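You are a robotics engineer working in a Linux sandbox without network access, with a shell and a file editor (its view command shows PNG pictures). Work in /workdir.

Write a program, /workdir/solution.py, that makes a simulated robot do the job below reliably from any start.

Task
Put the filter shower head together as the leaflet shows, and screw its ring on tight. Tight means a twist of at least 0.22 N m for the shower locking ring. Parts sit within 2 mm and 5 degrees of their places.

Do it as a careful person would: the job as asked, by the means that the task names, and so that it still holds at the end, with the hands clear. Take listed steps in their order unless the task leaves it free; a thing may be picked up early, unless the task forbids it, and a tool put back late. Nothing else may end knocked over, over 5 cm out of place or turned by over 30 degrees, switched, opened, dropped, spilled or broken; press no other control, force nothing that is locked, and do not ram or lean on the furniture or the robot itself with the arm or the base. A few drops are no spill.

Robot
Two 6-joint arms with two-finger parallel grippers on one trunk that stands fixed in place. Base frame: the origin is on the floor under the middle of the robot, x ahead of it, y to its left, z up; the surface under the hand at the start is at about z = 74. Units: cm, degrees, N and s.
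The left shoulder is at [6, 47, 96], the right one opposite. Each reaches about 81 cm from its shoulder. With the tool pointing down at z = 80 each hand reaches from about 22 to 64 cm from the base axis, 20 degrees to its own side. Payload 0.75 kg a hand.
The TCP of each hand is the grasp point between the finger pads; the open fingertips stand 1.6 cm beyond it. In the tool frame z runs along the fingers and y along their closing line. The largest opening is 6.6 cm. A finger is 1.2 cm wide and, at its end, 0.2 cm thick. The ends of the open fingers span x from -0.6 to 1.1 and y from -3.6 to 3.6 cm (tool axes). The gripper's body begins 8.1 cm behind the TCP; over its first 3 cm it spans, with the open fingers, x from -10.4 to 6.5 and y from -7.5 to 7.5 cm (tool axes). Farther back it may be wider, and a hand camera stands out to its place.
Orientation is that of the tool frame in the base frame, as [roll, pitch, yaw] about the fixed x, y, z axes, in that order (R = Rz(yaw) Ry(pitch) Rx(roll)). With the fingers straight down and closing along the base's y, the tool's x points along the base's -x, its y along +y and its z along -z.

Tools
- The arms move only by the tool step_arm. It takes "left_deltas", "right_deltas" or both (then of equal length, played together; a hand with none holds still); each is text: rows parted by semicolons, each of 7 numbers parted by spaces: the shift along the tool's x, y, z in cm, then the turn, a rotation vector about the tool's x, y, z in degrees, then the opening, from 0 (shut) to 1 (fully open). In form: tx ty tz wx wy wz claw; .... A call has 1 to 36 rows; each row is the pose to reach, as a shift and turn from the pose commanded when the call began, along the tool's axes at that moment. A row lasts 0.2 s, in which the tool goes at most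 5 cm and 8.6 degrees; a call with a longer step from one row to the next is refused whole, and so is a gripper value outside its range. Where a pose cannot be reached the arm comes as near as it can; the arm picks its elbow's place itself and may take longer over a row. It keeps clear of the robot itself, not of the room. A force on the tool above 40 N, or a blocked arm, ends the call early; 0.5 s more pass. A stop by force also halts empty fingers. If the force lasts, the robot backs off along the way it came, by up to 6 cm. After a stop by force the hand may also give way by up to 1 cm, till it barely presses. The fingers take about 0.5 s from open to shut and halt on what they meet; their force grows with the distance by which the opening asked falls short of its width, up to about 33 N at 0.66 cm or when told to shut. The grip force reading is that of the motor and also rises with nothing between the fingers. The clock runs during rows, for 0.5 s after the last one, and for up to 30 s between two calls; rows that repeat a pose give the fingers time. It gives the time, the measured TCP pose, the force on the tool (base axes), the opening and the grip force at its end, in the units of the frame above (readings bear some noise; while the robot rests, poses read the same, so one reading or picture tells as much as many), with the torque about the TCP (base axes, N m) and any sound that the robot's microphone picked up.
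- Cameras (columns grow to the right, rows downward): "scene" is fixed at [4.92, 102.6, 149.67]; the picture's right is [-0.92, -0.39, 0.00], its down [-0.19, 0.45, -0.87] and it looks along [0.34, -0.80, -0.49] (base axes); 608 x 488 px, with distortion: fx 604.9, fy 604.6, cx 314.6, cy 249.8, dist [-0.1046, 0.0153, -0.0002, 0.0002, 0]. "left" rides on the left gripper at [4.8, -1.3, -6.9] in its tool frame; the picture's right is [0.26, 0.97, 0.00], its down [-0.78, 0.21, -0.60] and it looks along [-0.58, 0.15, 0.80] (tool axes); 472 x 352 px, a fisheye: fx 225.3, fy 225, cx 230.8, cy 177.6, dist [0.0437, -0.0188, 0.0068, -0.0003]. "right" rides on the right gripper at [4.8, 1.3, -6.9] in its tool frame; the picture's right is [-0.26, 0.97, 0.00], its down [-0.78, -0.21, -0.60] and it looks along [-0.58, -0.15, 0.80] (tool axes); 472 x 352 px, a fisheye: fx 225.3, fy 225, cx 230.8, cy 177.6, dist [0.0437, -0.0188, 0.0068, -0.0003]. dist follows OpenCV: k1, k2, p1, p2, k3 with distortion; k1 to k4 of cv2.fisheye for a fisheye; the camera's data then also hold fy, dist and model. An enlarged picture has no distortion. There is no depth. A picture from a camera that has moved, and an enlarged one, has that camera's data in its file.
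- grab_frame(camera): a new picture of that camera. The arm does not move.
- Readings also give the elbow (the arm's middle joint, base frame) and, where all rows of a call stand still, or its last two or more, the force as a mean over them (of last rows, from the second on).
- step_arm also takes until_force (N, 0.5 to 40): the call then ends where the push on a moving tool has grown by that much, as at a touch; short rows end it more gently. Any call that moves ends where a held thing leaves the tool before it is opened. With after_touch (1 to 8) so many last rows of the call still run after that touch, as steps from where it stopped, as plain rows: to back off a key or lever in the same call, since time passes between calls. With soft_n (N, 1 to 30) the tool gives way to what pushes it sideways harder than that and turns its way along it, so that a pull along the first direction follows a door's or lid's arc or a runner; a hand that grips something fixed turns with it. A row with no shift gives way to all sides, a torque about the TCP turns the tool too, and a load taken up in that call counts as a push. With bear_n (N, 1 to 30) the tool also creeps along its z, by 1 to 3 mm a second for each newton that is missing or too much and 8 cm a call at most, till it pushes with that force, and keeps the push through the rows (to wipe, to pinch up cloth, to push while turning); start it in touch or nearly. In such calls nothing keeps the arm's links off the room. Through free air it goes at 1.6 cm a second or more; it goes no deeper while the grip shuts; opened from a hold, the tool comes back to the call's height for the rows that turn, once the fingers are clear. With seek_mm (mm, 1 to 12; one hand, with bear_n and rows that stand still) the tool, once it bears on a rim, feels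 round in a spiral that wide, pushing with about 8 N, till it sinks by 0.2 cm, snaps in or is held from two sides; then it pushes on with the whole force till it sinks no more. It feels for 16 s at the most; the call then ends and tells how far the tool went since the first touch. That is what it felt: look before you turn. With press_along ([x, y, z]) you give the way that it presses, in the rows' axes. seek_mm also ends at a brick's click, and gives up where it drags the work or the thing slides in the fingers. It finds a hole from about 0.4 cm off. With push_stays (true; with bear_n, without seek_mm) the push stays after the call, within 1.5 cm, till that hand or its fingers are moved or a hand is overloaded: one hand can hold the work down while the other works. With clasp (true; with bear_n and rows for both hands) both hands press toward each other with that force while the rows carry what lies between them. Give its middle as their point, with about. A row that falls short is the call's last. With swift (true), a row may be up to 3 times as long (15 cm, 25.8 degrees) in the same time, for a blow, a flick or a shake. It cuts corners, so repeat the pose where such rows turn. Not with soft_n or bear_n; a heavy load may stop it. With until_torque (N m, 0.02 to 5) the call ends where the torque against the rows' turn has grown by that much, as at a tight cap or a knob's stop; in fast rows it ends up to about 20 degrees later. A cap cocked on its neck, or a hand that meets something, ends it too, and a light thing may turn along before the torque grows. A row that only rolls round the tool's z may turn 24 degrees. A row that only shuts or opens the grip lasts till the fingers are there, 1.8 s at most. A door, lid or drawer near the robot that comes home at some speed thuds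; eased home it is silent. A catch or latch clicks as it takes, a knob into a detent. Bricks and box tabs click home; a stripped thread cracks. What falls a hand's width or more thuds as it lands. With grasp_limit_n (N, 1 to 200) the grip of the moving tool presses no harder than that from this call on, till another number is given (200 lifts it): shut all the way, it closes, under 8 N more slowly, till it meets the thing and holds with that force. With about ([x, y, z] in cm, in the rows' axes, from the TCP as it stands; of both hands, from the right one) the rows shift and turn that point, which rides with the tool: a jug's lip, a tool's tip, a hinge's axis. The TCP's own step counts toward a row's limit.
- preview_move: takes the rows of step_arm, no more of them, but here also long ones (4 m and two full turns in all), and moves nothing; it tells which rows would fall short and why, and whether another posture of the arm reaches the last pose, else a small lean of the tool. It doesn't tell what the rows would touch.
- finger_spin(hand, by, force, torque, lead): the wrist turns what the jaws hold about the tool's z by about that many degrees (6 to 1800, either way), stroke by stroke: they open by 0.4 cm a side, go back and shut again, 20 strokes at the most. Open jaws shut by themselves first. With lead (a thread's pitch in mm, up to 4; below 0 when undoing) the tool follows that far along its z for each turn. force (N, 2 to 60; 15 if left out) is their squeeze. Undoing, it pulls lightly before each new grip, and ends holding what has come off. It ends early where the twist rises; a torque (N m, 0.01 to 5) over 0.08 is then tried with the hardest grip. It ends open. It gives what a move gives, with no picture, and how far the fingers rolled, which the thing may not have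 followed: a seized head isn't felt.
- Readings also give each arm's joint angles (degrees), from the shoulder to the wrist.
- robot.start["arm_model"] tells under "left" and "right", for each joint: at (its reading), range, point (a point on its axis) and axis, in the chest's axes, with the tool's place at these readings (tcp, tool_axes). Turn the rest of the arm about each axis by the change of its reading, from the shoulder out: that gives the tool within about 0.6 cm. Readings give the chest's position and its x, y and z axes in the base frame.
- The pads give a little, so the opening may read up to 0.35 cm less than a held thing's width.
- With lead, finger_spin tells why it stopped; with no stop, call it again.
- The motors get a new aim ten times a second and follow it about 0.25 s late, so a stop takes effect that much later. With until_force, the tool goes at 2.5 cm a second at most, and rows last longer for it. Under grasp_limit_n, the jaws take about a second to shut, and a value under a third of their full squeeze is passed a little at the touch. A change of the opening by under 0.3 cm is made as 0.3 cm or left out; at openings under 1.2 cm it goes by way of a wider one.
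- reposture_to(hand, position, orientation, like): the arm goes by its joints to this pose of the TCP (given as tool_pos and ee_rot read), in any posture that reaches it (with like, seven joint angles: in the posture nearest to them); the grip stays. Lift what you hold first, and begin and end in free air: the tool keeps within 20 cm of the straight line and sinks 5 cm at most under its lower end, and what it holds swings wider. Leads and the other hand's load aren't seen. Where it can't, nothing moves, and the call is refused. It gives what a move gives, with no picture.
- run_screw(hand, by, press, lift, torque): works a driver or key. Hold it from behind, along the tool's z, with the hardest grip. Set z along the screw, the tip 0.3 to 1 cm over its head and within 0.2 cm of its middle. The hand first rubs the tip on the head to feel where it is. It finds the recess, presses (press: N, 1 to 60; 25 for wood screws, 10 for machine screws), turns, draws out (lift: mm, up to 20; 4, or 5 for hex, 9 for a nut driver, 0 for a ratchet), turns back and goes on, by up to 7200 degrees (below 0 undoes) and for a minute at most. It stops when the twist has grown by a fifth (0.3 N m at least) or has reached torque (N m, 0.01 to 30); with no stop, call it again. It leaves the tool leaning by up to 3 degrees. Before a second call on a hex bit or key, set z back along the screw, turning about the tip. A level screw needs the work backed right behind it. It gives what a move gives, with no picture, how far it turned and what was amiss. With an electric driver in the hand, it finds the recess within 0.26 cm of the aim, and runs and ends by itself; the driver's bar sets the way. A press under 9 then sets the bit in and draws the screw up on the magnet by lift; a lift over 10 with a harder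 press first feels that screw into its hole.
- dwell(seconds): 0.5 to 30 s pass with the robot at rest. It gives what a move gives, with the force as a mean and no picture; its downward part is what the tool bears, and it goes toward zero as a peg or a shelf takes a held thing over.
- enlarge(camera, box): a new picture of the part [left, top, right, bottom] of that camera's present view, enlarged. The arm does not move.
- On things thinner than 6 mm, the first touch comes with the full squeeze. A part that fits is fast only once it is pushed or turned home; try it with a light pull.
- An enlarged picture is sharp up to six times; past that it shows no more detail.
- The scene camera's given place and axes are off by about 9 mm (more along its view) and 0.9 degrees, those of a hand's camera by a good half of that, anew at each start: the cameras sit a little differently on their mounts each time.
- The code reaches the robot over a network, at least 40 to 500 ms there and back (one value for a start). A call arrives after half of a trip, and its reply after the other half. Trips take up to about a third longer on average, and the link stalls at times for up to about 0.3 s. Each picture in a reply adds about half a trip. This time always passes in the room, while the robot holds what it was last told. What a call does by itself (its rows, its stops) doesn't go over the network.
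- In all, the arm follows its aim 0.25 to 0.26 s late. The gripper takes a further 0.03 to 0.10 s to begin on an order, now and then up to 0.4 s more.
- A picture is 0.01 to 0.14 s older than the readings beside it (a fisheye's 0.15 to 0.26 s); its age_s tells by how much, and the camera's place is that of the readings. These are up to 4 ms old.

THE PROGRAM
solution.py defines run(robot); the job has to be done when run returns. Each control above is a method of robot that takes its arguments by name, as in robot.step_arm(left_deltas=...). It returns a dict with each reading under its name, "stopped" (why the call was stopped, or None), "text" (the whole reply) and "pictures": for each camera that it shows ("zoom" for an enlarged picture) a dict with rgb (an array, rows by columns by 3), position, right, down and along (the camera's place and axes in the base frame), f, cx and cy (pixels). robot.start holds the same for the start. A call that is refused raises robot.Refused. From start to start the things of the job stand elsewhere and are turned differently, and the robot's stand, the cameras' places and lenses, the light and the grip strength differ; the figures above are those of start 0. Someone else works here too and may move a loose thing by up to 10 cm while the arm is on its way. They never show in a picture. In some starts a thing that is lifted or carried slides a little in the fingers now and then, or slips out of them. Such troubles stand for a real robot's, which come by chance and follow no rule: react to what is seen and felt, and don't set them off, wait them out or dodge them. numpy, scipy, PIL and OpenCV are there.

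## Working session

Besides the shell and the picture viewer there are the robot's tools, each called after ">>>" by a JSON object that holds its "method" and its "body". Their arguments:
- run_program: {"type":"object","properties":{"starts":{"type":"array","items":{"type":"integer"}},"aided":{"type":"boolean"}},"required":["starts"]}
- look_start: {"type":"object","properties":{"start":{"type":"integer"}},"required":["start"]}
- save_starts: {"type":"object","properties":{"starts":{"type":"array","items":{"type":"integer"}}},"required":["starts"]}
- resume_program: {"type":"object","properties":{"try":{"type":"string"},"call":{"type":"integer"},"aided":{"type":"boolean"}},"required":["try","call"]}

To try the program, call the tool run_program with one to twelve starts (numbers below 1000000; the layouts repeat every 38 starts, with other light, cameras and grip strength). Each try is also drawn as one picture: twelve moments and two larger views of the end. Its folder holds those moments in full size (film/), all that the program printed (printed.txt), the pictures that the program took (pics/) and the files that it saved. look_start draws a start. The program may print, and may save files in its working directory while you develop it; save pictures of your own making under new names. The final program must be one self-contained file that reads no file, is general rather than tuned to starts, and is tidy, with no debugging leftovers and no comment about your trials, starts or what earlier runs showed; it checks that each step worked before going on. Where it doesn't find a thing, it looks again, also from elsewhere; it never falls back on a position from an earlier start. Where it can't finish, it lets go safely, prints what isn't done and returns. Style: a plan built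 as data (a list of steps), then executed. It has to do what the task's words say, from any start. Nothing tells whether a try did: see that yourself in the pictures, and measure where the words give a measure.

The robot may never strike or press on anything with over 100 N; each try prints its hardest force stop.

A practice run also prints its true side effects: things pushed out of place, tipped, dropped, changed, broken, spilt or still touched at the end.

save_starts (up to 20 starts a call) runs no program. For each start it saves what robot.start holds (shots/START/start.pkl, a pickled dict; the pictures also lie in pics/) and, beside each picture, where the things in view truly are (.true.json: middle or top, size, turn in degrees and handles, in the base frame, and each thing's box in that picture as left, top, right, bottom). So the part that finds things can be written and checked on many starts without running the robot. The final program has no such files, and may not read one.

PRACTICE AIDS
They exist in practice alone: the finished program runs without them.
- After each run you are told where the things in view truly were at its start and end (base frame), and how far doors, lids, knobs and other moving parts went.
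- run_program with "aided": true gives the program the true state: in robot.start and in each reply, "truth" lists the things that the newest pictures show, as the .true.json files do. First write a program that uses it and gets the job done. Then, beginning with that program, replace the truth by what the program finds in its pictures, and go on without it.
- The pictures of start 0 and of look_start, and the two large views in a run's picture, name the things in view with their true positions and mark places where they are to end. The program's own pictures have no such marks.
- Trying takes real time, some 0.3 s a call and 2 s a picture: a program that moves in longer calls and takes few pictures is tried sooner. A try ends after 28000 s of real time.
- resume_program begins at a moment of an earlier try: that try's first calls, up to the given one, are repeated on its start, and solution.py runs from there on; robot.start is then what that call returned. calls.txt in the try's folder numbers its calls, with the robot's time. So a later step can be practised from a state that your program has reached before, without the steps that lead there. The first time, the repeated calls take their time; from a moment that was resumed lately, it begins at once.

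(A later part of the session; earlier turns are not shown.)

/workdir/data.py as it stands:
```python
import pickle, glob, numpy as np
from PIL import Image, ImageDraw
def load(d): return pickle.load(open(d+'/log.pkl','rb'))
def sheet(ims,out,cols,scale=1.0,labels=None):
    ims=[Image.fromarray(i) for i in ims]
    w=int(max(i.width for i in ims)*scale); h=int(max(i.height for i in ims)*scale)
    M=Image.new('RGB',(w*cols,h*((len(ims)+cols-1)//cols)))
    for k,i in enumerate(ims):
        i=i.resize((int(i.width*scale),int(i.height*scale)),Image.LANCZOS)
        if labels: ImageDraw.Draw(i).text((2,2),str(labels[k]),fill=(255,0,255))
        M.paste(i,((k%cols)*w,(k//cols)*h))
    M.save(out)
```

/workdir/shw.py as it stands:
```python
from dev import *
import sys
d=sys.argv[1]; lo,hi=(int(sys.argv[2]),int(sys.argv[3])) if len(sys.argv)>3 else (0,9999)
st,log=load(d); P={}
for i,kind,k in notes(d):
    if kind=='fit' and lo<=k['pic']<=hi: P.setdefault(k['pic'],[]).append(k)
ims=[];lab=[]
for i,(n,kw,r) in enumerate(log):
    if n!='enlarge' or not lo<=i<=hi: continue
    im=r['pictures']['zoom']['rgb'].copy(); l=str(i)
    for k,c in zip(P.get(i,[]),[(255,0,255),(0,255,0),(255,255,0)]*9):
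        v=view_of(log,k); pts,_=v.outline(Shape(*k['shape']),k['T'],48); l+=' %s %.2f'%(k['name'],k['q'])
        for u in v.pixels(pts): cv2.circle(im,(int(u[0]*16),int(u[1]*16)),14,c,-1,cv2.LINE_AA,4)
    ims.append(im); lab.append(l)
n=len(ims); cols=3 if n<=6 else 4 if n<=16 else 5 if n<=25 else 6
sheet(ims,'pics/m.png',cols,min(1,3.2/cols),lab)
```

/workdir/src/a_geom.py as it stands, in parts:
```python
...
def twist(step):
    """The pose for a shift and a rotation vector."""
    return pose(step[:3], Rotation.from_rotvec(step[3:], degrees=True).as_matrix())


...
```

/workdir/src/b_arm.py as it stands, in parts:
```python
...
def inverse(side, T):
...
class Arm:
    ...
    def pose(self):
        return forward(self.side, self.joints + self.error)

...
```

```bash
cd /workdir; cat runs/016_start5/printed.txt; grep -v "      move" runs/016_start5/trace.txt | cut -c1-250 | sed 's/|.*//' 
```

```text
 -1  359.4 LIE 3.29 [33.69 -0.25 79.8 ] -90.0 []
 -1  359.4 choose body left (0, 0)
  2  367.6    fit stack 0.56 [32.92  0.13 79.81] [-0.3  0.2] moved [0.56 0.29 0.3 ]
  3  367.6    handle 0.74 -99.0
  3  367.6 choose body left (0, 0)
  5  373.1    hsnap 0.79 [ 0.3  -0.05  0.  ]
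 12  385.9    grip left 0.0 -> 2.35 27.9
 16  393.9    grip left 3.25 -> 3.24 0.1
 18  397.1 PUTDOWN
 20  398.8    fit stack 0.58 [33.35 -0.17 79.79] [-0.   0.5] moved [-0.34  0.09 -0.01]
 21  398.8    handle 0.78 -91.5
 21  398.8 DONE lay the body within reach from call 0
 21  398.8 choose body left (180, -30)
 23  402.1    fit stack 0.58 [33.33 -0.16 79.79] [-0.1  0.5] moved [-0.02  0.   -0.01]
 24  402.1    handle 0.8 -91.5
 24  402.1 choose body left (180, -30)
 26  410.5    hsnap 0.87 [ 0.02 -0.    0.  ]
 29  416.6    grip left 0.0 -> 2.65 27.8
 32  428.7    fit stack 0.63 [32.99 -0.62 79.55] [-0.2  0.1] moved [-0.36 -0.45 -0.24]
 34  431.6    fit ring 0.58 [33.04 -0.55 81.19] [-0.1  0.2] moved [0.05 0.07 0.05]
 41  444.5    grip right 0.0 -> 5.82 13.5
 42  444.5 RT [('body', [32.7, 6.5, 77.5], -94.0, 0, [75.2, 79.8]), ('ring', [32.2, -1.1, 80.4], -59.0, 0, [79.4, 81.4])]
 44  449.7 ROLL None -92.1 [ 59.58  45.37  67.21  -0.79  69.99 -92.82] [33.04 -0.7  81.12] [-0.29, 0.31, 0.02] [7.4, 10.7, 10.0] [-0.02, -0.1, -0.1] 5.82 13.1 urn about the tool's z of: [260.0, -80.0]
 45  449.7 RT [('body', [32.7, 6.5, 77.5], -94.0, 0, [75.2, 79.8]), ('ring', [32.2, -1.1, 80.3], -133.0, 0, [79.3, 81.3])]
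 46  453.4 ROLL None -17.1 [ 59.67  45.41  67.23  -0.92  70.02 -17.6 ] [32.99 -0.71 81.06] [-0.31, 0.17, 0.04] [4.4, 5.5, 8.0] [-0.03, -0.04, -0.1] 5.82 12.6 urn about the tool's z of: [190.0, -150.0]
 47  453.4 RT [('body', [32.7, 6.5, 77.5], -94.0, 0, [75.2, 79.8]), ('ring', [32.2, -1.1, 80.3], 152.0, 0, [79.3, 81.2])]
 48  457.1 ROLL None 57.9 [59.72 45.45 67.34 -0.81 69.82 56.9 ] [32.92 -0.67 80.97] [-0.49, 0.03, 0.14] [4.3, 4.5, 4.9] [-0.04, -0.04, -0.11] 5.82 13.0 urn about the tool's z of: [110.0, -230.0]
 49  457.1 RT [('body', [32.7, 6.5, 77.5], -94.0, 0, [75.2, 79.8]), ('ring', [32.2, -1.1, 80.2], 78.0, 0, [79.2, 81.2])]
 50  460.8 ROLL None 132.9 [ 59.74  45.55  67.24  -0.77  69.86 131.95] [32.9  -0.64 80.93] [0.16, -0.25, 0.14] [-4.8, -8.4, 2.6] [-0.04, 0.0, -0.18] 5.82 13.2 llow a turn about the tool's z of: [40.0, -300.0]
 51  460.8 RT [('body', [32.6, 6.4, 77.5], -94.0, 0, [75.2, 79.8]), ('ring', [32.1, -1.2, 80.2], 3.0, 0, [79.2, 81.2])]
 52  463.9    grip right 6.6 -> 6.6 0.0
 56  475.7    fit ring 0.61 [33.02 -0.71 81.01] [-0.1 -0. ] moved [-0.02 -0.16 -0.19]
 62  486.8    grip right 0.0 -> 5.84 13.5
 63  486.8 RT [('body', [32.6, 6.4, 77.5], -93.0, 0, [75.2, 79.8]), ('ring', [32.2, -1.2, 80.2], 3.0, 0, [79.2, 81.2])]
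 65  492.0 ROLL None -92.46 [ 59.39  45.06  67.56  -0.58  69.75 -93.19] [33.12 -0.78 81.23] [-0.08, 0.13, 0.03] [1.7, 2.0, 9.2] [0.01, -0.11, -0.09] 5.82 13.4 ut the tool's z of: [260.0, -80.0]
 66  492.0 RT [('body', [32.7, 6.4, 77.5], -93.0, 0, [75.2, 79.8]), ('ring', [32.2, -1.2, 80.1], -71.0, 0, [79.2, 81.1])]
 67  495.7 ROLL None -17.46 [ 59.48  45.12  67.57  -0.65  69.84 -17.78] [33.04 -0.8  81.17] [-0.09, 0.15, 0.07] [-0.9, -1.8, 6.5] [0.02, -0.06, -0.05] 5.82 12.5 t the tool's z of: [190.0, -150.0]
 68  495.7 RT [('body', [32.7, 6.4, 77.5], -93.0, 0, [75.2, 79.8]), ('ring', [32.3, -1.2, 80.1], -147.0, 0, [79.1, 81.1])]
 69  499.3 ROLL None 57.54 [59.58 45.16 67.64 -0.56 69.61 56.66] [32.95 -0.71 81.1 ] [-0.23, -0.21, 0.11] [-4.0, -5.6, 5.2] [-0.05, -0.06, -0.08] 5.82 13.4 urn about the tool's z of: [110.0, -230.0]
 70  499.3 RT [('body', [32.7, 6.4, 77.5], -93.0, 0, [75.2, 79.8]), ('ring', [32.3, -1.2, 80.1], 139.0, 0, [79.1, 81.0])]
 71  503.0 ROLL None 132.54 [ 59.57  45.32  67.46  -0.59  69.46 131.91] [33.02 -0.62 81.04] [-0.23, -0.1, 0.14] [0.6, 2.1, 4.1] [-0.07, 0.01, -0.17] 5.82 12.6 llow a turn about the tool's z of: [40.0, -300.0]
 72  503.0 RT [('body', [32.7, 6.4, 77.5], -93.0, 0, [75.2, 79.8]), ('ring', [32.3, -1.2, 80.0], 64.0, 0, [79.0, 81.0])]
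 73  505.5    grip right 6.6 -> 6.6 0.0
 77  517.4    fit ring 0.61 [33.17 -0.65 80.91] [-0.1  0.1] moved [ 0.15  0.06 -0.1 ]
 84  530.1    grip right 0.0 -> 5.8 12.9
 85  530.1 RT [('body', [32.7, 6.4, 77.5], -93.0, 0, [75.2, 79.8]), ('ring', [32.3, -1.2, 80.0], 64.0, 0, [79.0, 81.0])]
 87  535.2 ROLL None -92.82 [ 58.93  45.58  66.45  -1.28  70.79 -93.79] [33.74 -1.03 81.29] [-0.45, 0.13, 0.17] [-2.9, -8.7, 10.7] [0.01, 0.02, -0.04] 5.68 12.2 ut the tool's z of: [260.0, -80.0]
 88  535.2 RT [('body', [32.7, 6.4, 77.5], -93.0, 0, [75.2, 79.8]), ('ring', [32.3, -1.2, 80.0], -3.0, 0, [79.0, 81.0])]
 89  538.9 ROLL None -17.82 [ 59.03  45.63  66.64  -1.04  70.88 -18.7 ] [33.52 -1.07 81.14] [-0.32, -0.02, 0.09] [-8.8, -17.8, 9.4] [-0.03, 0.15, 0.04] 5.68 13.6 t the tool's z of: [190.0, -150.0]
 90  538.9 RT [('body', [33.0, 6.5, 77.5], -92.0, 1, [75.2, 79.9]), ('ring', [32.8, -1.1, 80.0], -74.0, 1, [78.9, 81.0])]
 91  542.6 ROLL None 57.18 [59.45 45.79 66.47 -0.69 70.31 56.27] [33.21 -0.6  81.07] [-0.59, 0.12, 0.05] [-2.4, -1.6, 7.0] [-0.07, 0.14, 0.04] 5.66 13.3 urn about the tool's z of: [110.0, -230.0]
 92  542.6 RT [('body', [33.1, 6.6, 77.5], -92.0, 1, [75.2, 79.9]), ('ring', [32.9, -1.0, 79.9], -149.0, 1, [78.9, 80.9])]
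 93  546.3 ROLL None 132.18 [ 59.49  45.94  66.41  -0.6   69.6  131.33] [33.27 -0.35 80.97] [-0.23, -0.1, 0.12] [-1.2, 1.0, 2.6] [-0.08, 0.1, -0.02] 5.66 13.0 llow a turn about the tool's z of: [40.0, -300.0]
 94  546.3 RT [('body', [32.9, 6.4, 77.5], -92.0, 0, [75.2, 79.8]), ('ring', [32.6, -1.2, 79.9], 136.0, 0, [78.9, 80.8])]
 95  548.8    grip right 6.6 -> 6.6 0.1
 99  560.7    fit ring 0.58 [33.47 -0.76 80.66] [0. 0.] moved [ 0.3  -0.1  -0.25]
102  567.0    grip right 0.0 -> 5.63 12.8
103  567.0 RT [('body', [32.9, 6.4, 77.5], -92.0, 0, [75.2, 79.8]), ('ring', [32.6, -1.2, 79.9], 136.0, 0, [78.9, 80.8])]
105  572.2 ROLL None -93.03 [ 59.12  46.2   66.4   -0.85  70.15 -93.76] [33.52 -0.79 80.73] [-0.43, 0.08, 0.13] [0.4, 1.3, 10.4] [0.02, 0.0, 0.01] 5.63 13.2 ut the tool's z of: [260.0, -80.0]
106  572.2 RT [('body', [32.9, 6.4, 77.5], -92.0, 0, [75.2, 79.8]), ('ring', [32.6, -1.2, 79.8], 62.0, 0, [78.8, 80.8])]
107  575.9 ROLL None -18.03 [ 59.15  46.24  66.43  -0.84  70.23 -18.74] [33.46 -0.82 80.68] [0.01, -0.2, 0.11] [-7.5, -13.3, 9.4] [-0.05, 0.05, 0.0] 5.63 13.0 t the tool's z of: [190.0, -150.0]
108  575.9 RT [('body', [32.9, 6.4, 77.5], -92.0, 0, [75.2, 79.8]), ('ring', [32.7, -1.2, 79.8], -13.0, 0, [78.8, 80.7])]
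109  579.4 step_arm stopped in row 10 (right hand): the torque grew by the amount asked; the commanded pose is now the measured one
109  579.4 ROLL stopped in row 10 (right hand): the torque grew by the amount asked; the commanded pose is now the measured one 52.14 [59.34 46.43 66.36 -0.9  70.23 52.14] [33.31 -0.75 80.53] [0.34, -0.07, -0.26] [-1.1, -5.0, -1.4] [0.35, -0.21, 0.17
110  579.4 RT [('body', [33.0, 6.4, 77.5], -92.0, 0, [75.2, 79.8]), ('ring', [32.7, -1.2, 79.7], -76.0, 0, [78.8, 80.7])]
111  581.7    grip right 6.6 -> 6.6 0.1
112  583.2 DONE screw from call 22
113  584.7    grip right 6.6 -> 6.6 0.0
116  589.2    grip left 3.55 -> 3.52 0.1
120  599.8 DONE take the hands clear from call 113
```

```bash
cd /workdir; awk '$1>=30 && $1<=104' runs/016_start5/trace.txt | grep -E "move|fit" | cut -c1-150; python3 - <<'E'
from dev import *
st,log=load('runs/016_start5'); print(log[109][2]['text']); print(log[107][2]['text'][-400:])
E
python3 shw.py runs/016_start5 56 110
```

```text
 31  428.7       move r [33.4 -0.2 88.7] miss [-0.01  0.13  1.02] q [  59.   43.   58.   -1.   83. -150.] 
 32  428.7    fit stack 0.63 [32.99 -0.62 79.55] [-0.2  0.1] moved [-0.36 -0.45 -0.24]
 33  431.6       move r [33.  -0.6 84.9] miss [ 0.01 -0.11  0.07] q [  60.   43.   64.   -0.   76. -168.] 
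 34  431.6    fit ring 0.58 [33.04 -0.55 81.19] [-0.1  0.2] moved [0.05 0.07 0.05]
 35  433.8       move r [33.  -0.5 84. ] miss [ 0.   -0.1  -0.22] q [  60.   43.   65.   -0.   74. -168.] 
 36  436.1       move r [33.  -0.5 81.5] miss [0.07 0.17 0.03] q [  60.   45.   67.   -0.   71. -168.] 
 37  437.6       move r [33.  -0.5 81.5] miss [0.09 0.14 0.32] q [  59.   46.   67.   -0.   71. -167.] 
 38  439.3       move r [33.  -0.5 81.5] miss [-0.15 -0.23 -0.3 ] q [  60.   46.   65.   -1.   72. -167.] 
 39  441.0       move r [33.  -0.5 81.5] miss [-0.07  0.11  0.13] q [  59.   46.   66.   -0.   72. -168.] 
 40  442.7       move r [33.  -0.5 81.5] miss [-0.01  0.06  0.27] q [  60.   46.   66.   -1.   71. -168.] 
 43  446.6       move r [33.  -0.6 80.8] miss [-0.01 -0.01 -0.39] q [  60.   46.   67.   -1.   71. -167.] [3.6, 4.8, 8.8]
 53  465.3       move r [32.9 -0.6 83.9] miss [0.16 0.12 0.12] q [ 60.  43.  67.  -1.  73. 132.] [-0.6, -0.9, -7.2]
 55  475.7       move r [33.  -0.5 85. ] miss [0.07 0.07 0.01] q [  60.   43.   64.   -0.   76. -167.] 
 56  475.7    fit ring 0.61 [33.02 -0.71 81.01] [-0.1 -0. ] moved [-0.02 -0.16 -0.19]
 57  477.9       move r [33.  -0.7 83.8] miss [ 0.01 -0.1  -0.33] q [  59.   43.   65.   -0.   74. -168.] 
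 58  480.2       move r [33.  -0.7 81.3] miss [-0.14 -0.06  0.  ] q [  59.   45.   67.   -1.   70. -168.] 
 59  481.7       move r [33.  -0.7 81.3] miss [0.06 0.07 0.21] q [  59.   46.   67.   -0.   71. -168.] 
 60  483.4       move r [33.  -0.7 81.3] miss [0.11 0.11 0.11] q [  59.   45.   67.   -0.   71. -168.] 
 61  484.9       move r [33.  -0.7 81.2] miss [-0.02 -0.03 -0.12] q [  59.   45.   67.   -0.   70. -168.] 
 64  488.9       move r [33.  -0.7 80.9] miss [-0.02 -0.   -0.41] q [  59.   45.   67.   -0.   70. -168.] [-1.8, -4.1, 7.7]
 74  507.0       move r [33.  -0.6 84. ] miss [0.04 0.18 0.11] q [ 60.  43.  66.  -1.  73. 132.] [-1.1, -1.4, -7.9]
 76  517.4       move r [33.  -0.7 84.8] miss [-0.09 -0.11 -0.59] q [  60.   42.   64.   -1.   76. -167.] 
 77  517.4    fit ring 0.61 [33.17 -0.65 80.91] [-0.1  0.1] moved [ 0.15  0.06 -0.1 ]
 78  519.5       move r [33.2 -0.7 83.7] miss [0.23 0.12 0.18] q [  59.   44.   66.   -0.   74. -168.] 
 79  521.6       move r [33.2 -0.7 81.2] miss [0.05 0.01 0.15] q [  59.   46.   66.   -0.   71. -168.] 
 80  523.3       move r [33.2 -0.7 81.2] miss [-0.1   0.04  0.19] q [  59.   46.   66.   -1.   71. -168.] 
 81  525.0       move r [33.2 -0.7 81.2] miss [ 0.08 -0.    0.16] q [  59.   46.   66.   -0.   71. -168.] 
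 82  526.7       move r [33.2 -0.7 81.2] miss [0.13 0.16 0.11] q [  59.   46.   66.   -0.   71. -168.] 
 83  528.2       move r [33.2 -0.7 81.1] miss [-0.13 -0.14 -0.27] q [  59.   45.   67.   -1.   70. -168.] 
 86  532.2       move r [33.3 -0.5 81. ] miss [-0.04 -0.   -0.4 ] q [  59.   45.   67.   -1.   70. -168.] [2.9, 3.1, 10.4]
 96  550.3       move r [33.3 -0.3 84. ] miss [-0.07 -0.05  0.16] q [ 60.  44.  64.  -1.  75. 131.] [-1.6, -2.3, -6.5]
 98  560.7       move r [33.2 -0.7 84.7] miss [-0.08  0.06  0.02] q [  59.   43.   64.   -0.   76. -168.] 
 99  560.7    fit ring 0.58 [33.47 -0.76 80.66] [0. 0.] moved [ 0.3  -0.1  -0.25]
100  562.9       move r [33.5 -0.8 83.5] miss [ 0.   -0.23 -0.39] q [  59.   44.   65.   -0.   74. -168.] 
101  565.2       move r [33.5 -0.8 81. ] miss [-0.    0.01  0.03] q [  59.   46.   66.   -1.   71. -168.] 
104  569.1       move r [33.5 -0.7 80.5] miss [ 0.03 -0.02 -0.4 ] q [  59.   46.   66.   -1.   71. -168.] [1.7, 2.5, 12.2]
clock: 579.4
left_tool_pos: [34.06, 14.15, 78.01]
left_ee_rot: [174.5, -32.2, -82.0]
left_contact_force: [-0.7, -0.8, 0.3]
left_torque: [0.35, -0.21, 0.17]
left_opening: 2.62
left_grip_force: 27.2
left_joint angles: [37.8, 27.9, 0.0, 118.2, 64.4, 29.1, 77.7]
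left_elbow: [21.19, 35.2, 119.7]
right_tool_pos: [33.01, -2.01, 80.74]
right_ee_rot: [-177.1, -1.2, -172.5]
right_contact_force: [-1.1, -5.0, -1.4]
right_torque: [0.34, -0.07, -0.26]
right_opening: 5.73
right_grip_force: 14.6
right_joint angles: [59.3, 46.6, 0.0, 66.2, -0.8, 70.3, 52.0]
right_elbow: [19.19, -24.7, 112.31]
right joints allow a turn about the tool's z of: [120.0, -220.0]
chest position: [0.01, -0.01, 96.02]
chest axes: [[1.0, 0.0, 0.0], [0.0, 1.0, 0.0], [0.0, 0.0, 1.0]]
stopped in row 10 (right hand): the torque grew by the amount asked; the commanded pose is now the measured one
 9.4]
right_mean force: [-8.07, -11.98, 9.75]
right_torque: [0.01, -0.2, 0.11]
right_opening: 5.63
right_grip_force: 13.0
right_joint angles: [59.1, 46.4, 0.0, 66.3, -0.8, 70.3, -18.8]
right_elbow: [19.2, -24.78, 112.4]
right joints allow a turn about the tool's z of: [190.0, -150.0]
chest position: [-0.01, -0.02, 96.02]
chest axes: [[1.0, 0.0, 0.0002], [0.0, 1.0, 0.0001], [-0.0002, -0.0001, 1.0]]
```

View /workdir/pics/m.png

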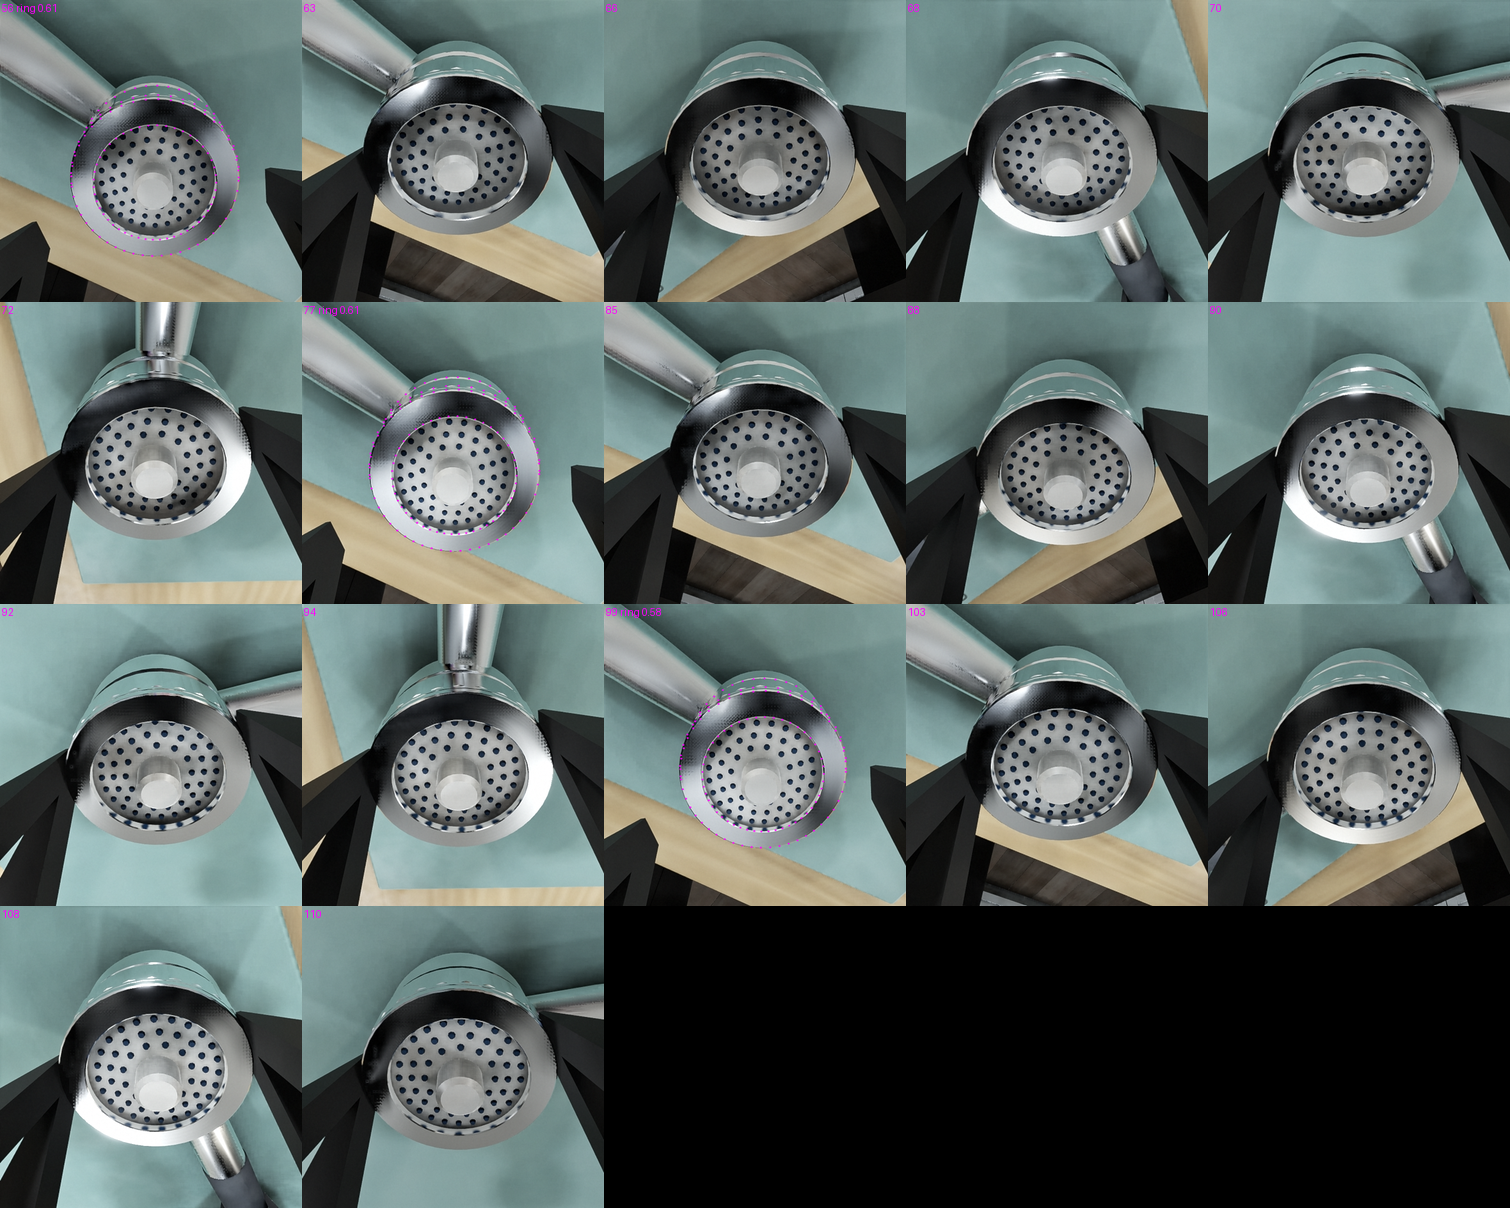

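```bash
cd /workdir; for a in "0 138 150" "18 103 115" "18 130 141" "2 87 99" "5 91 103"; do set -- $a; echo == $a; awk -v a=$2 -v b=$3 '$1>=a && $1<=b' runs/015_start$1/trace.txt | grep -vE "TRUTH|held|TROUBLE"| cut -c1-140; done; python3 - <<'E'
from dev import *
ims=[];lab=[]
for s,idx in ((0,(137,143,150)),(18,(108,115,141)),(2,(92,99,162)),(5,(96,103,169))):
    st,log=load(f'runs/015_start{s}')
    for i in idx: ims.append(log[i][2]['pictures']['zoom']['rgb']); lab.append(f'{s}:{i}')
sheet(ims,'pics/m.png',3,0.8,lab)
E
```

```text
== 0 138 150
138  264.5       move r [36.  -1.  82.5] miss [ 0.04 -0.11 -0.01] q [57. 48. 62. -1. 70. -3.] 
139  266.0       move r [36.  -1.  82.5] miss [0.08 0.16 0.28] q [57. 48. 62. -2. 70. -3.] 
140  267.8       move r [36.  -1.  82.5] miss [ 0.06 -0.1   0.02] q [57. 48. 62. -1. 71. -3.] 
141  269.4       move r [36.  -1.  82.4] miss [-0.04  0.12  0.12] q [57. 48. 62. -2. 70. -3.] 
142  271.1       move r [36.  -1.  82.5] miss [0.02 0.03 0.09] q [57. 48. 62. -1. 70. -3.] 
143  271.1    fit seal 0.71 [37.63 -2.46 80.91] [-0.6  0.9] moved [-0.03  0.    0.  ]
143  271.1    fit stack 0.56 [37.73 -2.46 79.75] [0.1 0.1] moved [ 0.04 -0.02 -0.1 ]
143  271.1 ALIGN seal 0.56 [-0.09 -0.01  1.16] in tool [0.05 0.07]
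144  274.3       move r [36.  -1.  81.7] miss [-0.06 -0.16 -0.25] q [57. 48. 62. -1. 69. -3.] [-2.9, -3.4, 2.6]
145  276.1       move r [36.  -1.  81.7] miss [-0.08 -0.08 -0.2 ] q [57. 48. 62. -1. 69. -3.] [-2.2, -3.1, 2.1]
146  277.6    grip right 1.53 -> 1.52 0.0
147  279.2       move r [36.1 -1.  84.9] miss [ 0.05 -0.15 -0.01] q [58. 46. 60. -1. 73. -3.] [0.0, -0.2, -5.9]
148  281.2       move r [36.  -0.8 87. ] miss [-0.04 -0.16 -0.02] q [58. 45. 59. -1. 76. -3.] 
149  283.0       move r [37.7 -2.4 86.8] miss [ 0.14  0.12 -0.08] q [56. 44. 59. -4. 77.  0.] 
150  283.0    fit seal 0.75 [37.55 -2.42 80.11] [-1. -2.] moved [-0.13  0.01 -0.04]
150  283.0 SEAT seal False
== 18 103 115
103  159.1       move r [30.9  2.  82.5] miss [0.15 0.17 0.35] q [62. 48. 61.  2. 70.  3.] 
104  160.5       move r [30.9  2.  82.5] miss [0.04 0.25 0.45] q [62. 48. 61.  1. 69.  3.] 
105  161.9       move r [30.9  2.  82.5] miss [0.01 0.09 0.05] q [62. 48. 61.  1. 69.  3.] 
106  163.2       move r [30.9  2.  82.4] miss [-0.11 -0.21 -0.31] q [62. 48. 60.  2. 69.  3.] 
107  164.6       move r [30.9  2.  82.5] miss [ 0.03  0.06 -0.  ] q [62. 48. 61.  2. 70.  3.] 
108  164.6    fit seal 0.77 [32.38  0.51 80.95] [0.1 0.1] moved [-0.02  0.01  0.01]
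108  164.6    fit stack 0.61 [32.44  0.59 79.72] [0.1 0.1] moved [ 0.02  0.03 -0.06]
108  164.6 ALIGN seal 0.61 [-0.06 -0.08  1.22] in tool [0.1  0.01]
109  167.2       move r [30.9  2.  81.7] miss [0.07 0.08 0.02] q [62. 48. 61.  2. 68.  3.] [-1.6, -4.1, 2.7]
110  168.5       move r [30.9  2.  81.7] miss [-0.04 -0.18 -0.07] q [62. 48. 61.  2. 68.  3.] [0.9, 2.3, 1.8]
111  169.9    grip right 1.55 -> 1.54 0.0
112  171.1       move r [30.9  2.3 84.8] miss [0.07 0.06 0.36] q [62. 46. 60.  2. 71.  3.] [-0.9, 0.5, -6.6]
113  172.3       move r [30.9  2.2 87. ] miss [-0.    0.    0.22] q [62. 45. 57.  1. 75.  4.] 
114  173.7       move r [32.4  0.6 86.8] miss [-0.02  0.02  0.01] q [61. 45. 58. -2. 76. -2.] 
115  173.7    fit seal 0.72 [32.3   0.64 80.27] [-0.3 -6.5] moved [-0.13  0.08  0.19]
115  173.7 SEAT seal False
== 18 130 141
130  196.1       move r [30.8  2.  82.4] miss [0.03 0.11 0.17] q [62. 48. 61.  2. 69.  7.] 
131  197.5       move r [30.8  2.  82.4] miss [ 0.02 -0.1   0.07] q [62. 48. 61.  2. 69.  8.] 
132  198.7       move r [30.8  2.  82.3] miss [-0.1  -0.02 -0.04] q [62. 48. 61.  1. 69.  8.] 
133  199.9       move r [30.8  2.  82.4] miss [0.   0.04 0.08] q [62. 48. 61.  1. 69.  8.] 
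134  199.9    fit seal 0.74 [32.24  0.38 80.85] [-0.3  0.2] moved [-0.01  0.01  0.01]
134  199.9    fit stack 0.62 [32.3   0.42 79.66] [0.1 0.2] moved [ 0.05 -0.   -0.12]
134  199.9 ALIGN seal 0.62 [-0.06 -0.04  1.18] in tool [0.06 0.02]
135  202.4       move r [30.8  2.  81.7] miss [0.09 0.06 0.08] q [62. 48. 62.  2. 68.  7.] [2.0, 1.0, 5.2]
136  203.8       move r [30.8  2.  81.7] miss [0.01 0.07 0.18] q [62. 48. 62.  2. 68.  7.] [5.0, 8.5, -2.9]
137  205.2    grip right 1.55 -> 1.54 0.0
138  206.4       move r [30.8  1.9 84.5] miss [0.17 0.29 0.74] q [62. 46. 61.  2. 72.  8.] [-0.6, 0.5, -7.5]
139  207.6       move r [30.6  1.6 87. ] miss [0.09 0.2  0.61] q [62. 45. 59.  2. 76.  8.] 
140  209.0       move r [32.3  0.4 86.8] miss [-0.07 -0.04 -0.13] q [61. 44. 59. -2. 76. 13.] 
141  209.0    fit seal 0.79 [32.11  0.35 79.99] [-1.3 -1.2] moved [-0.14 -0.07 -0.09]
141  209.0 SEAT seal False
== 2 87 99
 87  136.7       move r [33.6 -0.4 82.2] miss [-0.12 -0.08 -0.2 ] q [58. 46. 63.  3. 70. -3.] 
 88  138.1       move r [33.6 -0.4 82.2] miss [-0.01 -0.05  0.05] q [58. 46. 63.  3. 70. -3.] 
 89  139.4       move r [33.6 -0.4 82.1] miss [0.13 0.13 0.23] q [58. 46. 64.  3. 69. -3.] 
 90  140.8       move r [33.6 -0.4 82.2] miss [ 0.06  0.04 -0.05] q [58. 46. 63.  3. 70. -3.] 
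 91  142.1       move r [33.6 -0.4 82.2] miss [-0.12 -0.14 -0.05] q [58. 46. 63.  3. 69. -3.] 
 92  142.1    fit seal 0.72 [35.36 -1.65 80.79] [-0.2 -0.6] moved [ 0.    0.01 -0.01]
 92  142.1    fit stack 0.67 [35.23 -1.8  79.62] [ 0. -0.] moved [0.   0.   0.06]
 92  142.1 ALIGN seal 0.67 [0.13 0.15 1.17] in tool [-0.19 -0.03]
 93  144.9       move r [33.6 -0.4 81.4] miss [ 0.07  0.   -0.11] q [59. 46. 65.  3. 68. -3.] [3.6, 5.3, 4.5]
 94  146.1       move r [33.6 -0.4 81.4] miss [ 0.18  0.09 -0.01] q [59. 47. 64.  3. 69. -3.] [-11.1, -18.6, 1.7]
 95  147.6    grip right 1.59 -> 1.58 0.0
 96  148.9       move r [33.4 -0.4 84.4] miss [0.06 0.24 0.29] q [58. 44. 63.  3. 72. -3.] [-2.1, -3.4, -7.3]
 97  150.1       move r [33.4 -0.6 87. ] miss [0.11 0.28 0.23] q [58. 42. 62.  3. 76. -3.] 
 98  151.6       move r [35.2 -1.8 86.6] miss [-0.09 -0.19 -0.21] q [57. 42. 62.  0. 75. -2.] 
 99  151.6    fit seal 0.76 [34.99 -1.87 80.2 ] [6.6 0.5] moved [-0.24 -0.08  0.34]
 99  151.6 SEAT seal False
== 5 91 103
 91  169.2       move r [30.7  1.3 81.9] miss [ 0.16 -0.19 -0.14] q [61. 45. 64.  4. 73. -0.] 
 92  170.8       move r [30.7  1.3 81.9] miss [-0.14  0.17 -0.01] q [61. 46. 64.  3. 74. -1.] 
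 93  172.3       move r [30.7  1.3 81.9] miss [-0.07 -0.14  0.01] q [61. 46. 63.  4. 74. -1.] 
 94  173.8       move r [30.7  1.3 81.9] miss [ 0.02 -0.08 -0.  ] q [61. 46. 63.  4. 74. -1.] 
 95  175.3       move r [30.7  1.3 81.9] miss [-0.01  0.13  0.02] q [61. 46. 63.  4. 75. -1.] 
 96  175.3    fit seal 0.73 [32.37 -0.13 80.25] [0.6 0.5] moved [-0.02 -0.    0.01]
 96  175.3    fit stack 0.58 [32.4   0.02 79.02] [0.1 0. ] moved [ 0.    0.01 -0.08]
 96  175.3 ALIGN seal 0.58 [-0.03 -0.16  1.23] in tool [ 0.15 -0.05]
 97  178.7       move r [30.7  1.3 81.2] miss [ 0.08 -0.05 -0.06] q [61. 46. 64.  4. 73. -1.] [3.4, 3.4, 5.1]
 98  180.2       move r [30.7  1.3 81.2] miss [ 0.08 -0.01  0.09] q [61. 47. 64.  4. 73. -1.] [-4.3, -5.6, 2.9]
 99  182.1    grip right 1.52 -> 1.54 0.0
100  183.6       move r [30.6  1.3 84.1] miss [-0.09  0.22  0.34] q [61. 44. 63.  4. 76. -1.] [-0.9, -1.9, -8.1]
101  185.1       move r [30.7  1.1 87. ] miss [0.08 0.09 0.42] q [61. 42. 61.  4. 81. -0.] 
102  186.8       move r [32.4  0.  86.1] miss [-0.07 -0.02 -0.17] q [60. 42. 63. -1. 78. -1.] 
103  186.8    fit seal 0.82 [32.47  0.05 79.34] [-0.9 -1.7] moved [ 0.07  0.03 -0.06]
103  186.8 SEAT seal False
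```

View /workdir/pics/m.png

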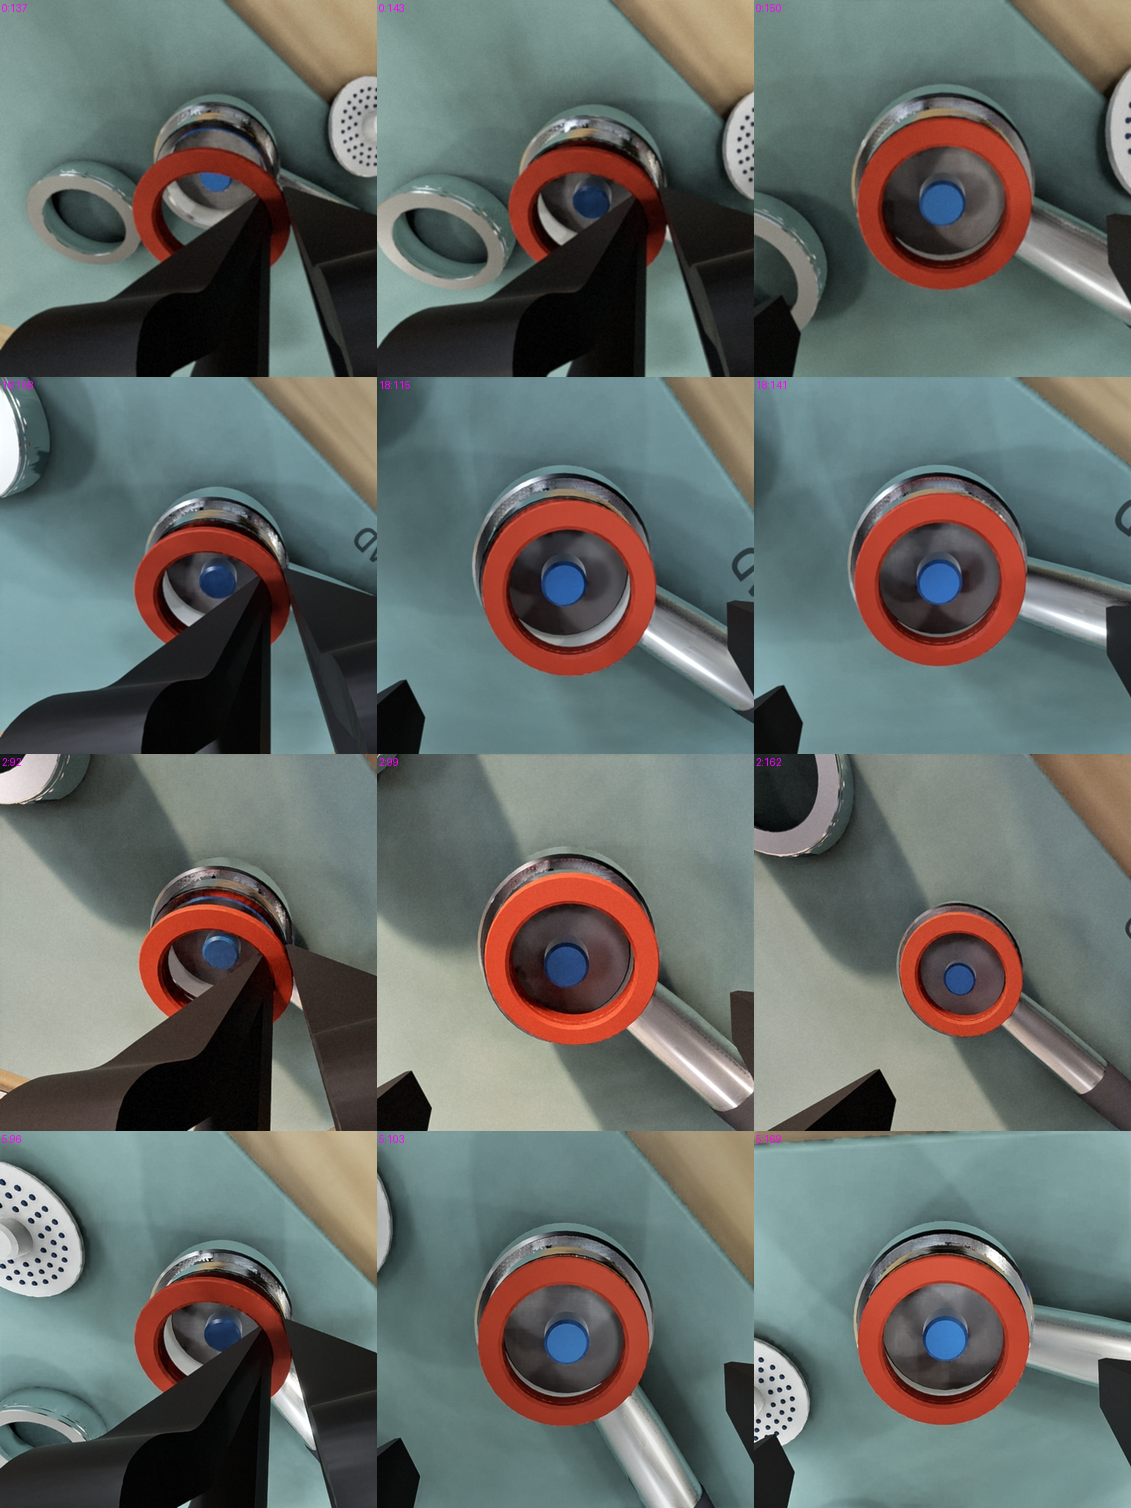

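```bash
cd /workdir; cat > t19.py <<'E'
from dev import *
import sys
def series(d,side):
    st,log=load(d); out=[]
    def rd(r): return pose(r[side+'_tool_pos'],Rotation.from_euler('xyz',r[side+'_ee_rot'],degrees=True).as_matrix())
    C=rd(st)
    for i,(n,k,r) in enumerate(log):
        if n=='step_arm' and side+'_deltas' in k:
            if r['stopped']: break
            rows=np.array([x.split() for x in k[side+'_deltas'].split(';')],float); C=C@twist(rows[-1,:6])
            out.append((i,inverse(side,C),inverse(side,rd(r)),len(rows)))
    return out
if __name__=='__main__':
  for d,lo,hi in (('015_start2',83,94),('015_start18',99,110),('015_start0',136,145),('015_start5',89,98)):
    o=series('runs/'+d,'right'); print(d)
    for a,b in zip(o,o[1:]):
        if lo<=b[0]<=hi: print(b[0],b[3],'dcmd',b[1]-a[1],'dq',b[2]-a[2],'lag',b[1]-b[2])
E
python3 t19.py
```

```text
015_start2
83 13 dcmd [ 10.7   24.33 -54.8   -0.59  33.51  -5.27] dq [ 10.51  22.5  -55.11  -0.97  33.93  -4.85] lag [ 0.14  0.62 -0.06  0.11 -0.09 -0.09]
85 4 dcmd [-0.92  0.16  1.43  3.25 -2.34 -1.07] dq [-0.64  0.45  0.99  2.98 -2.26 -1.02] lag [-0.14  0.33  0.37  0.38 -0.16 -0.14]
87 7 dcmd [ 0.02  1.62  1.8  -0.28 -3.5   1.5 ] dq [-0.03  1.67  1.3  -0.29 -3.16  1.52] lag [-0.09  0.28  0.87  0.38 -0.51 -0.16]
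88 4 dcmd [ 0.    0.    0.48  0.46 -0.33 -0.59] dq [-0.03  0.12  0.29  0.33 -0.27 -0.56] lag [-0.06  0.17  1.06  0.51 -0.56 -0.19]
89 3 dcmd [-0.    0.    0.   -0.3   0.62  0.  ] dq [ 0.03 -0.01  0.48 -0.01 -0.08  0.03] lag [-0.09  0.18  0.57  0.23  0.14 -0.22]
90 4 dcmd [-0.03 -2.22 -0.9  -0.1   0.    0.54] dq [-0.05 -0.02 -0.64  0.09  0.65  0.15] lag [-0.07 -2.02  0.31  0.04 -0.51  0.17]
91 3 dcmd [-0.    0.   -0.   -0.1  -0.54  0.  ] dq [-0.04 -0.02 -0.06 -0.07 -0.62 -0.05] lag [-0.03 -2.    0.37  0.01 -0.43  0.22]
93 8 dcmd [ 0.32  2.64  1.35 -0.1  -0.98  0.05] dq [ 0.18  0.09  1.32 -0.19 -1.43  0.18] lag [0.11 0.54 0.4  0.09 0.02 0.09]
94 3 dcmd [-0.22 -0.   -0.6   0.36  0.33 -0.34] dq [-0.03  0.34 -0.46  0.18  0.83 -0.15] lag [-0.08  0.2   0.26  0.28 -0.47 -0.1 ]
015_start18
99 16 dcmd [29.64 -2.24 -4.63  0.51  9.23 -8.27] dq [29.35 -4.49 -5.15  0.01  9.96 -8.03] lag [ 0.24 -0.01  0.7   0.85 -1.   -0.13]
101 5 dcmd [-1.81  1.25 -0.84  4.69 -1.95 11.63] dq [-1.44  0.96 -0.2   4.45 -2.8  11.43] lag [-0.13  0.28  0.06  1.09 -0.15  0.07]
103 7 dcmd [ 0.06  1.8   2.53  0.02 -2.73 -2.46] dq [-0.07  2.18  1.9   0.25 -2.33 -1.91] lag [ 0.   -0.11  0.69  0.86 -0.55 -0.48]
104 4 dcmd [-0.03 -2.13  0.02 -0.48 -0.38 -0.23] dq [ 0.01 -0.08  0.34 -0.42 -0.42 -0.35] lag [-0.04 -2.16  0.36  0.8  -0.51 -0.35]
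105 4 dcmd [-0.02 -0.29 -0.96  0.41  0.52  0.47] dq [ 0.03 -0.29 -0.24  0.07  0.12  0.31] lag [-0.08 -2.15 -0.35  1.15 -0.1  -0.18]
106 3 dcmd [ 0.    0.    0.    0.13 -0.68 -0.  ] dq [-0.02 -0.07 -0.49  0.16 -0.16  0.02] lag [-0.06 -2.08  0.14  1.11 -0.63 -0.2 ]
107 4 dcmd [ 0.05  1.96  0.93 -0.34  0.59 -0.48] dq [-0.03  0.07  0.39  0.06  0.25 -0.44] lag [ 0.01 -0.19  0.68  0.71 -0.29 -0.25]
109 8 dcmd [ 0.3   0.61  0.32 -0.09 -1.52  0.46] dq [ 0.04  0.51  0.56 -0.   -1.09  0.31] lag [ 0.27 -0.09  0.44  0.62 -0.72 -0.1 ]
110 3 dcmd [-0.01 -0.01 -0.6  -0.    0.03 -0.28] dq [ 0.03  0.19 -0.54 -0.02 -0.14 -0.37] lag [ 0.23 -0.29  0.38  0.63 -0.55 -0.02]
015_start0
136 5 dcmd [-1.72  0.51  1.28  4.73 -3.05 -9.63] dq [-1.31  0.62  1.07  4.31 -2.92 -9.45] lag [-0.14  0.91 -0.13  0.36  0.01 -0.13]
138 7 dcmd [ 0.36  2.08  0.98 -0.94 -2.72 -1.16] dq [ 0.14  2.25  0.66 -0.55 -2.55 -1.14] lag [ 0.08  0.75  0.19 -0.03 -0.16 -0.15]
139 3 dcmd [ 0.   -0.    0.   -0.3   0.65  0.39] dq [-0.    0.13  0.31 -0.35  0.15  0.01] lag [ 0.08  0.62 -0.12  0.02  0.34  0.23]
140 4 dcmd [-0.3  -2.13  0.02  0.49 -0.82  0.  ] dq [-0.06  0.01 -0.5   0.56  0.11 -0.05] lag [-0.16 -1.52  0.4  -0.04 -0.59  0.28]
141 3 dcmd [ 0.   -0.    0.   -0.56  0.62  0.11] dq [-0.03 -0.12  0.45 -0.54 -0.26  0.35] lag [-0.13 -1.41 -0.05 -0.07  0.29  0.03]
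142 4 dcmd [ 0.29 -0.18  0.06  0.42 -0.68 -0.61] dq [ 0.07 -0.02 -0.06  0.11 -0.02 -0.27] lag [ 0.09 -1.57  0.08  0.24 -0.38 -0.31]
144 7 dcmd [ 0.02  2.47  0.44  0.05 -1.09 -0.08] dq [ 0.    0.22  0.41  0.14 -1.33 -0.32] lag [ 0.11  0.68  0.11  0.15 -0.14 -0.08]
145 4 dcmd [ 0.    0.   -0.04 -0.24  0.5   0.29] dq [-0.02  0.07 -0.03 -0.12  0.15  0.02] lag [0.13 0.61 0.09 0.02 0.21 0.2 ]
015_start5
89 4 dcmd [-1.84  0.62  1.16  4.99 -2.31 -1.19] dq [-1.57  1.22 -0.37  4.67 -1.24 -1.21] lag [-0.13  0.32  0.9   0.32 -0.98 -0.26]
91 7 dcmd [ 0.42  1.14  3.07  0.06 -4.26 -2.46] dq [ 0.29  0.66  3.69  0.17 -5.03 -2.27] lag [ 0.    0.79  0.28  0.21 -0.21 -0.45]
92 4 dcmd [-0.56  0.41 -1.16 -0.48  1.15 -0.18] dq [-0.31  0.21 -0.14 -0.44  0.56 -0.25] lag [-0.25  1.   -0.73  0.18  0.38 -0.38]
93 3 dcmd [-0.    0.   -0.    0.86 -0.71 -0.21] dq [-0.07  0.3  -0.54  0.84 -0.05 -0.21] lag [-0.17  0.7  -0.19  0.21 -0.28 -0.37]
94 3 dcmd [ 0.   -0.    0.   -0.01  0.95  0.  ] dq [ 0.02  0.02 -0.04  0.1   0.32  0.01] lag [-0.19  0.69 -0.16  0.1   0.35 -0.38]
95 3 dcmd [ 0.    0.   -0.   -0.41  0.17  0.35] dq [-0.02  0.11 -0.17 -0.33  0.67  0.01] lag [-0.16  0.58  0.02  0.02 -0.15 -0.04]
97 8 dcmd [ 0.44  0.4   1.32 -0.24 -2.06  0.17] dq [ 0.28  0.36  0.67 -0.27 -1.65  0.25] lag [-0.01  0.62  0.67  0.04 -0.56 -0.12]
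98 3 dcmd [-0.26 -0.03 -0.   -0.02  0.   -0.32] dq [-0.02  0.12  0.07  0.   -0.09 -0.03] lag [-0.24  0.46  0.59  0.02 -0.47 -0.41]
```

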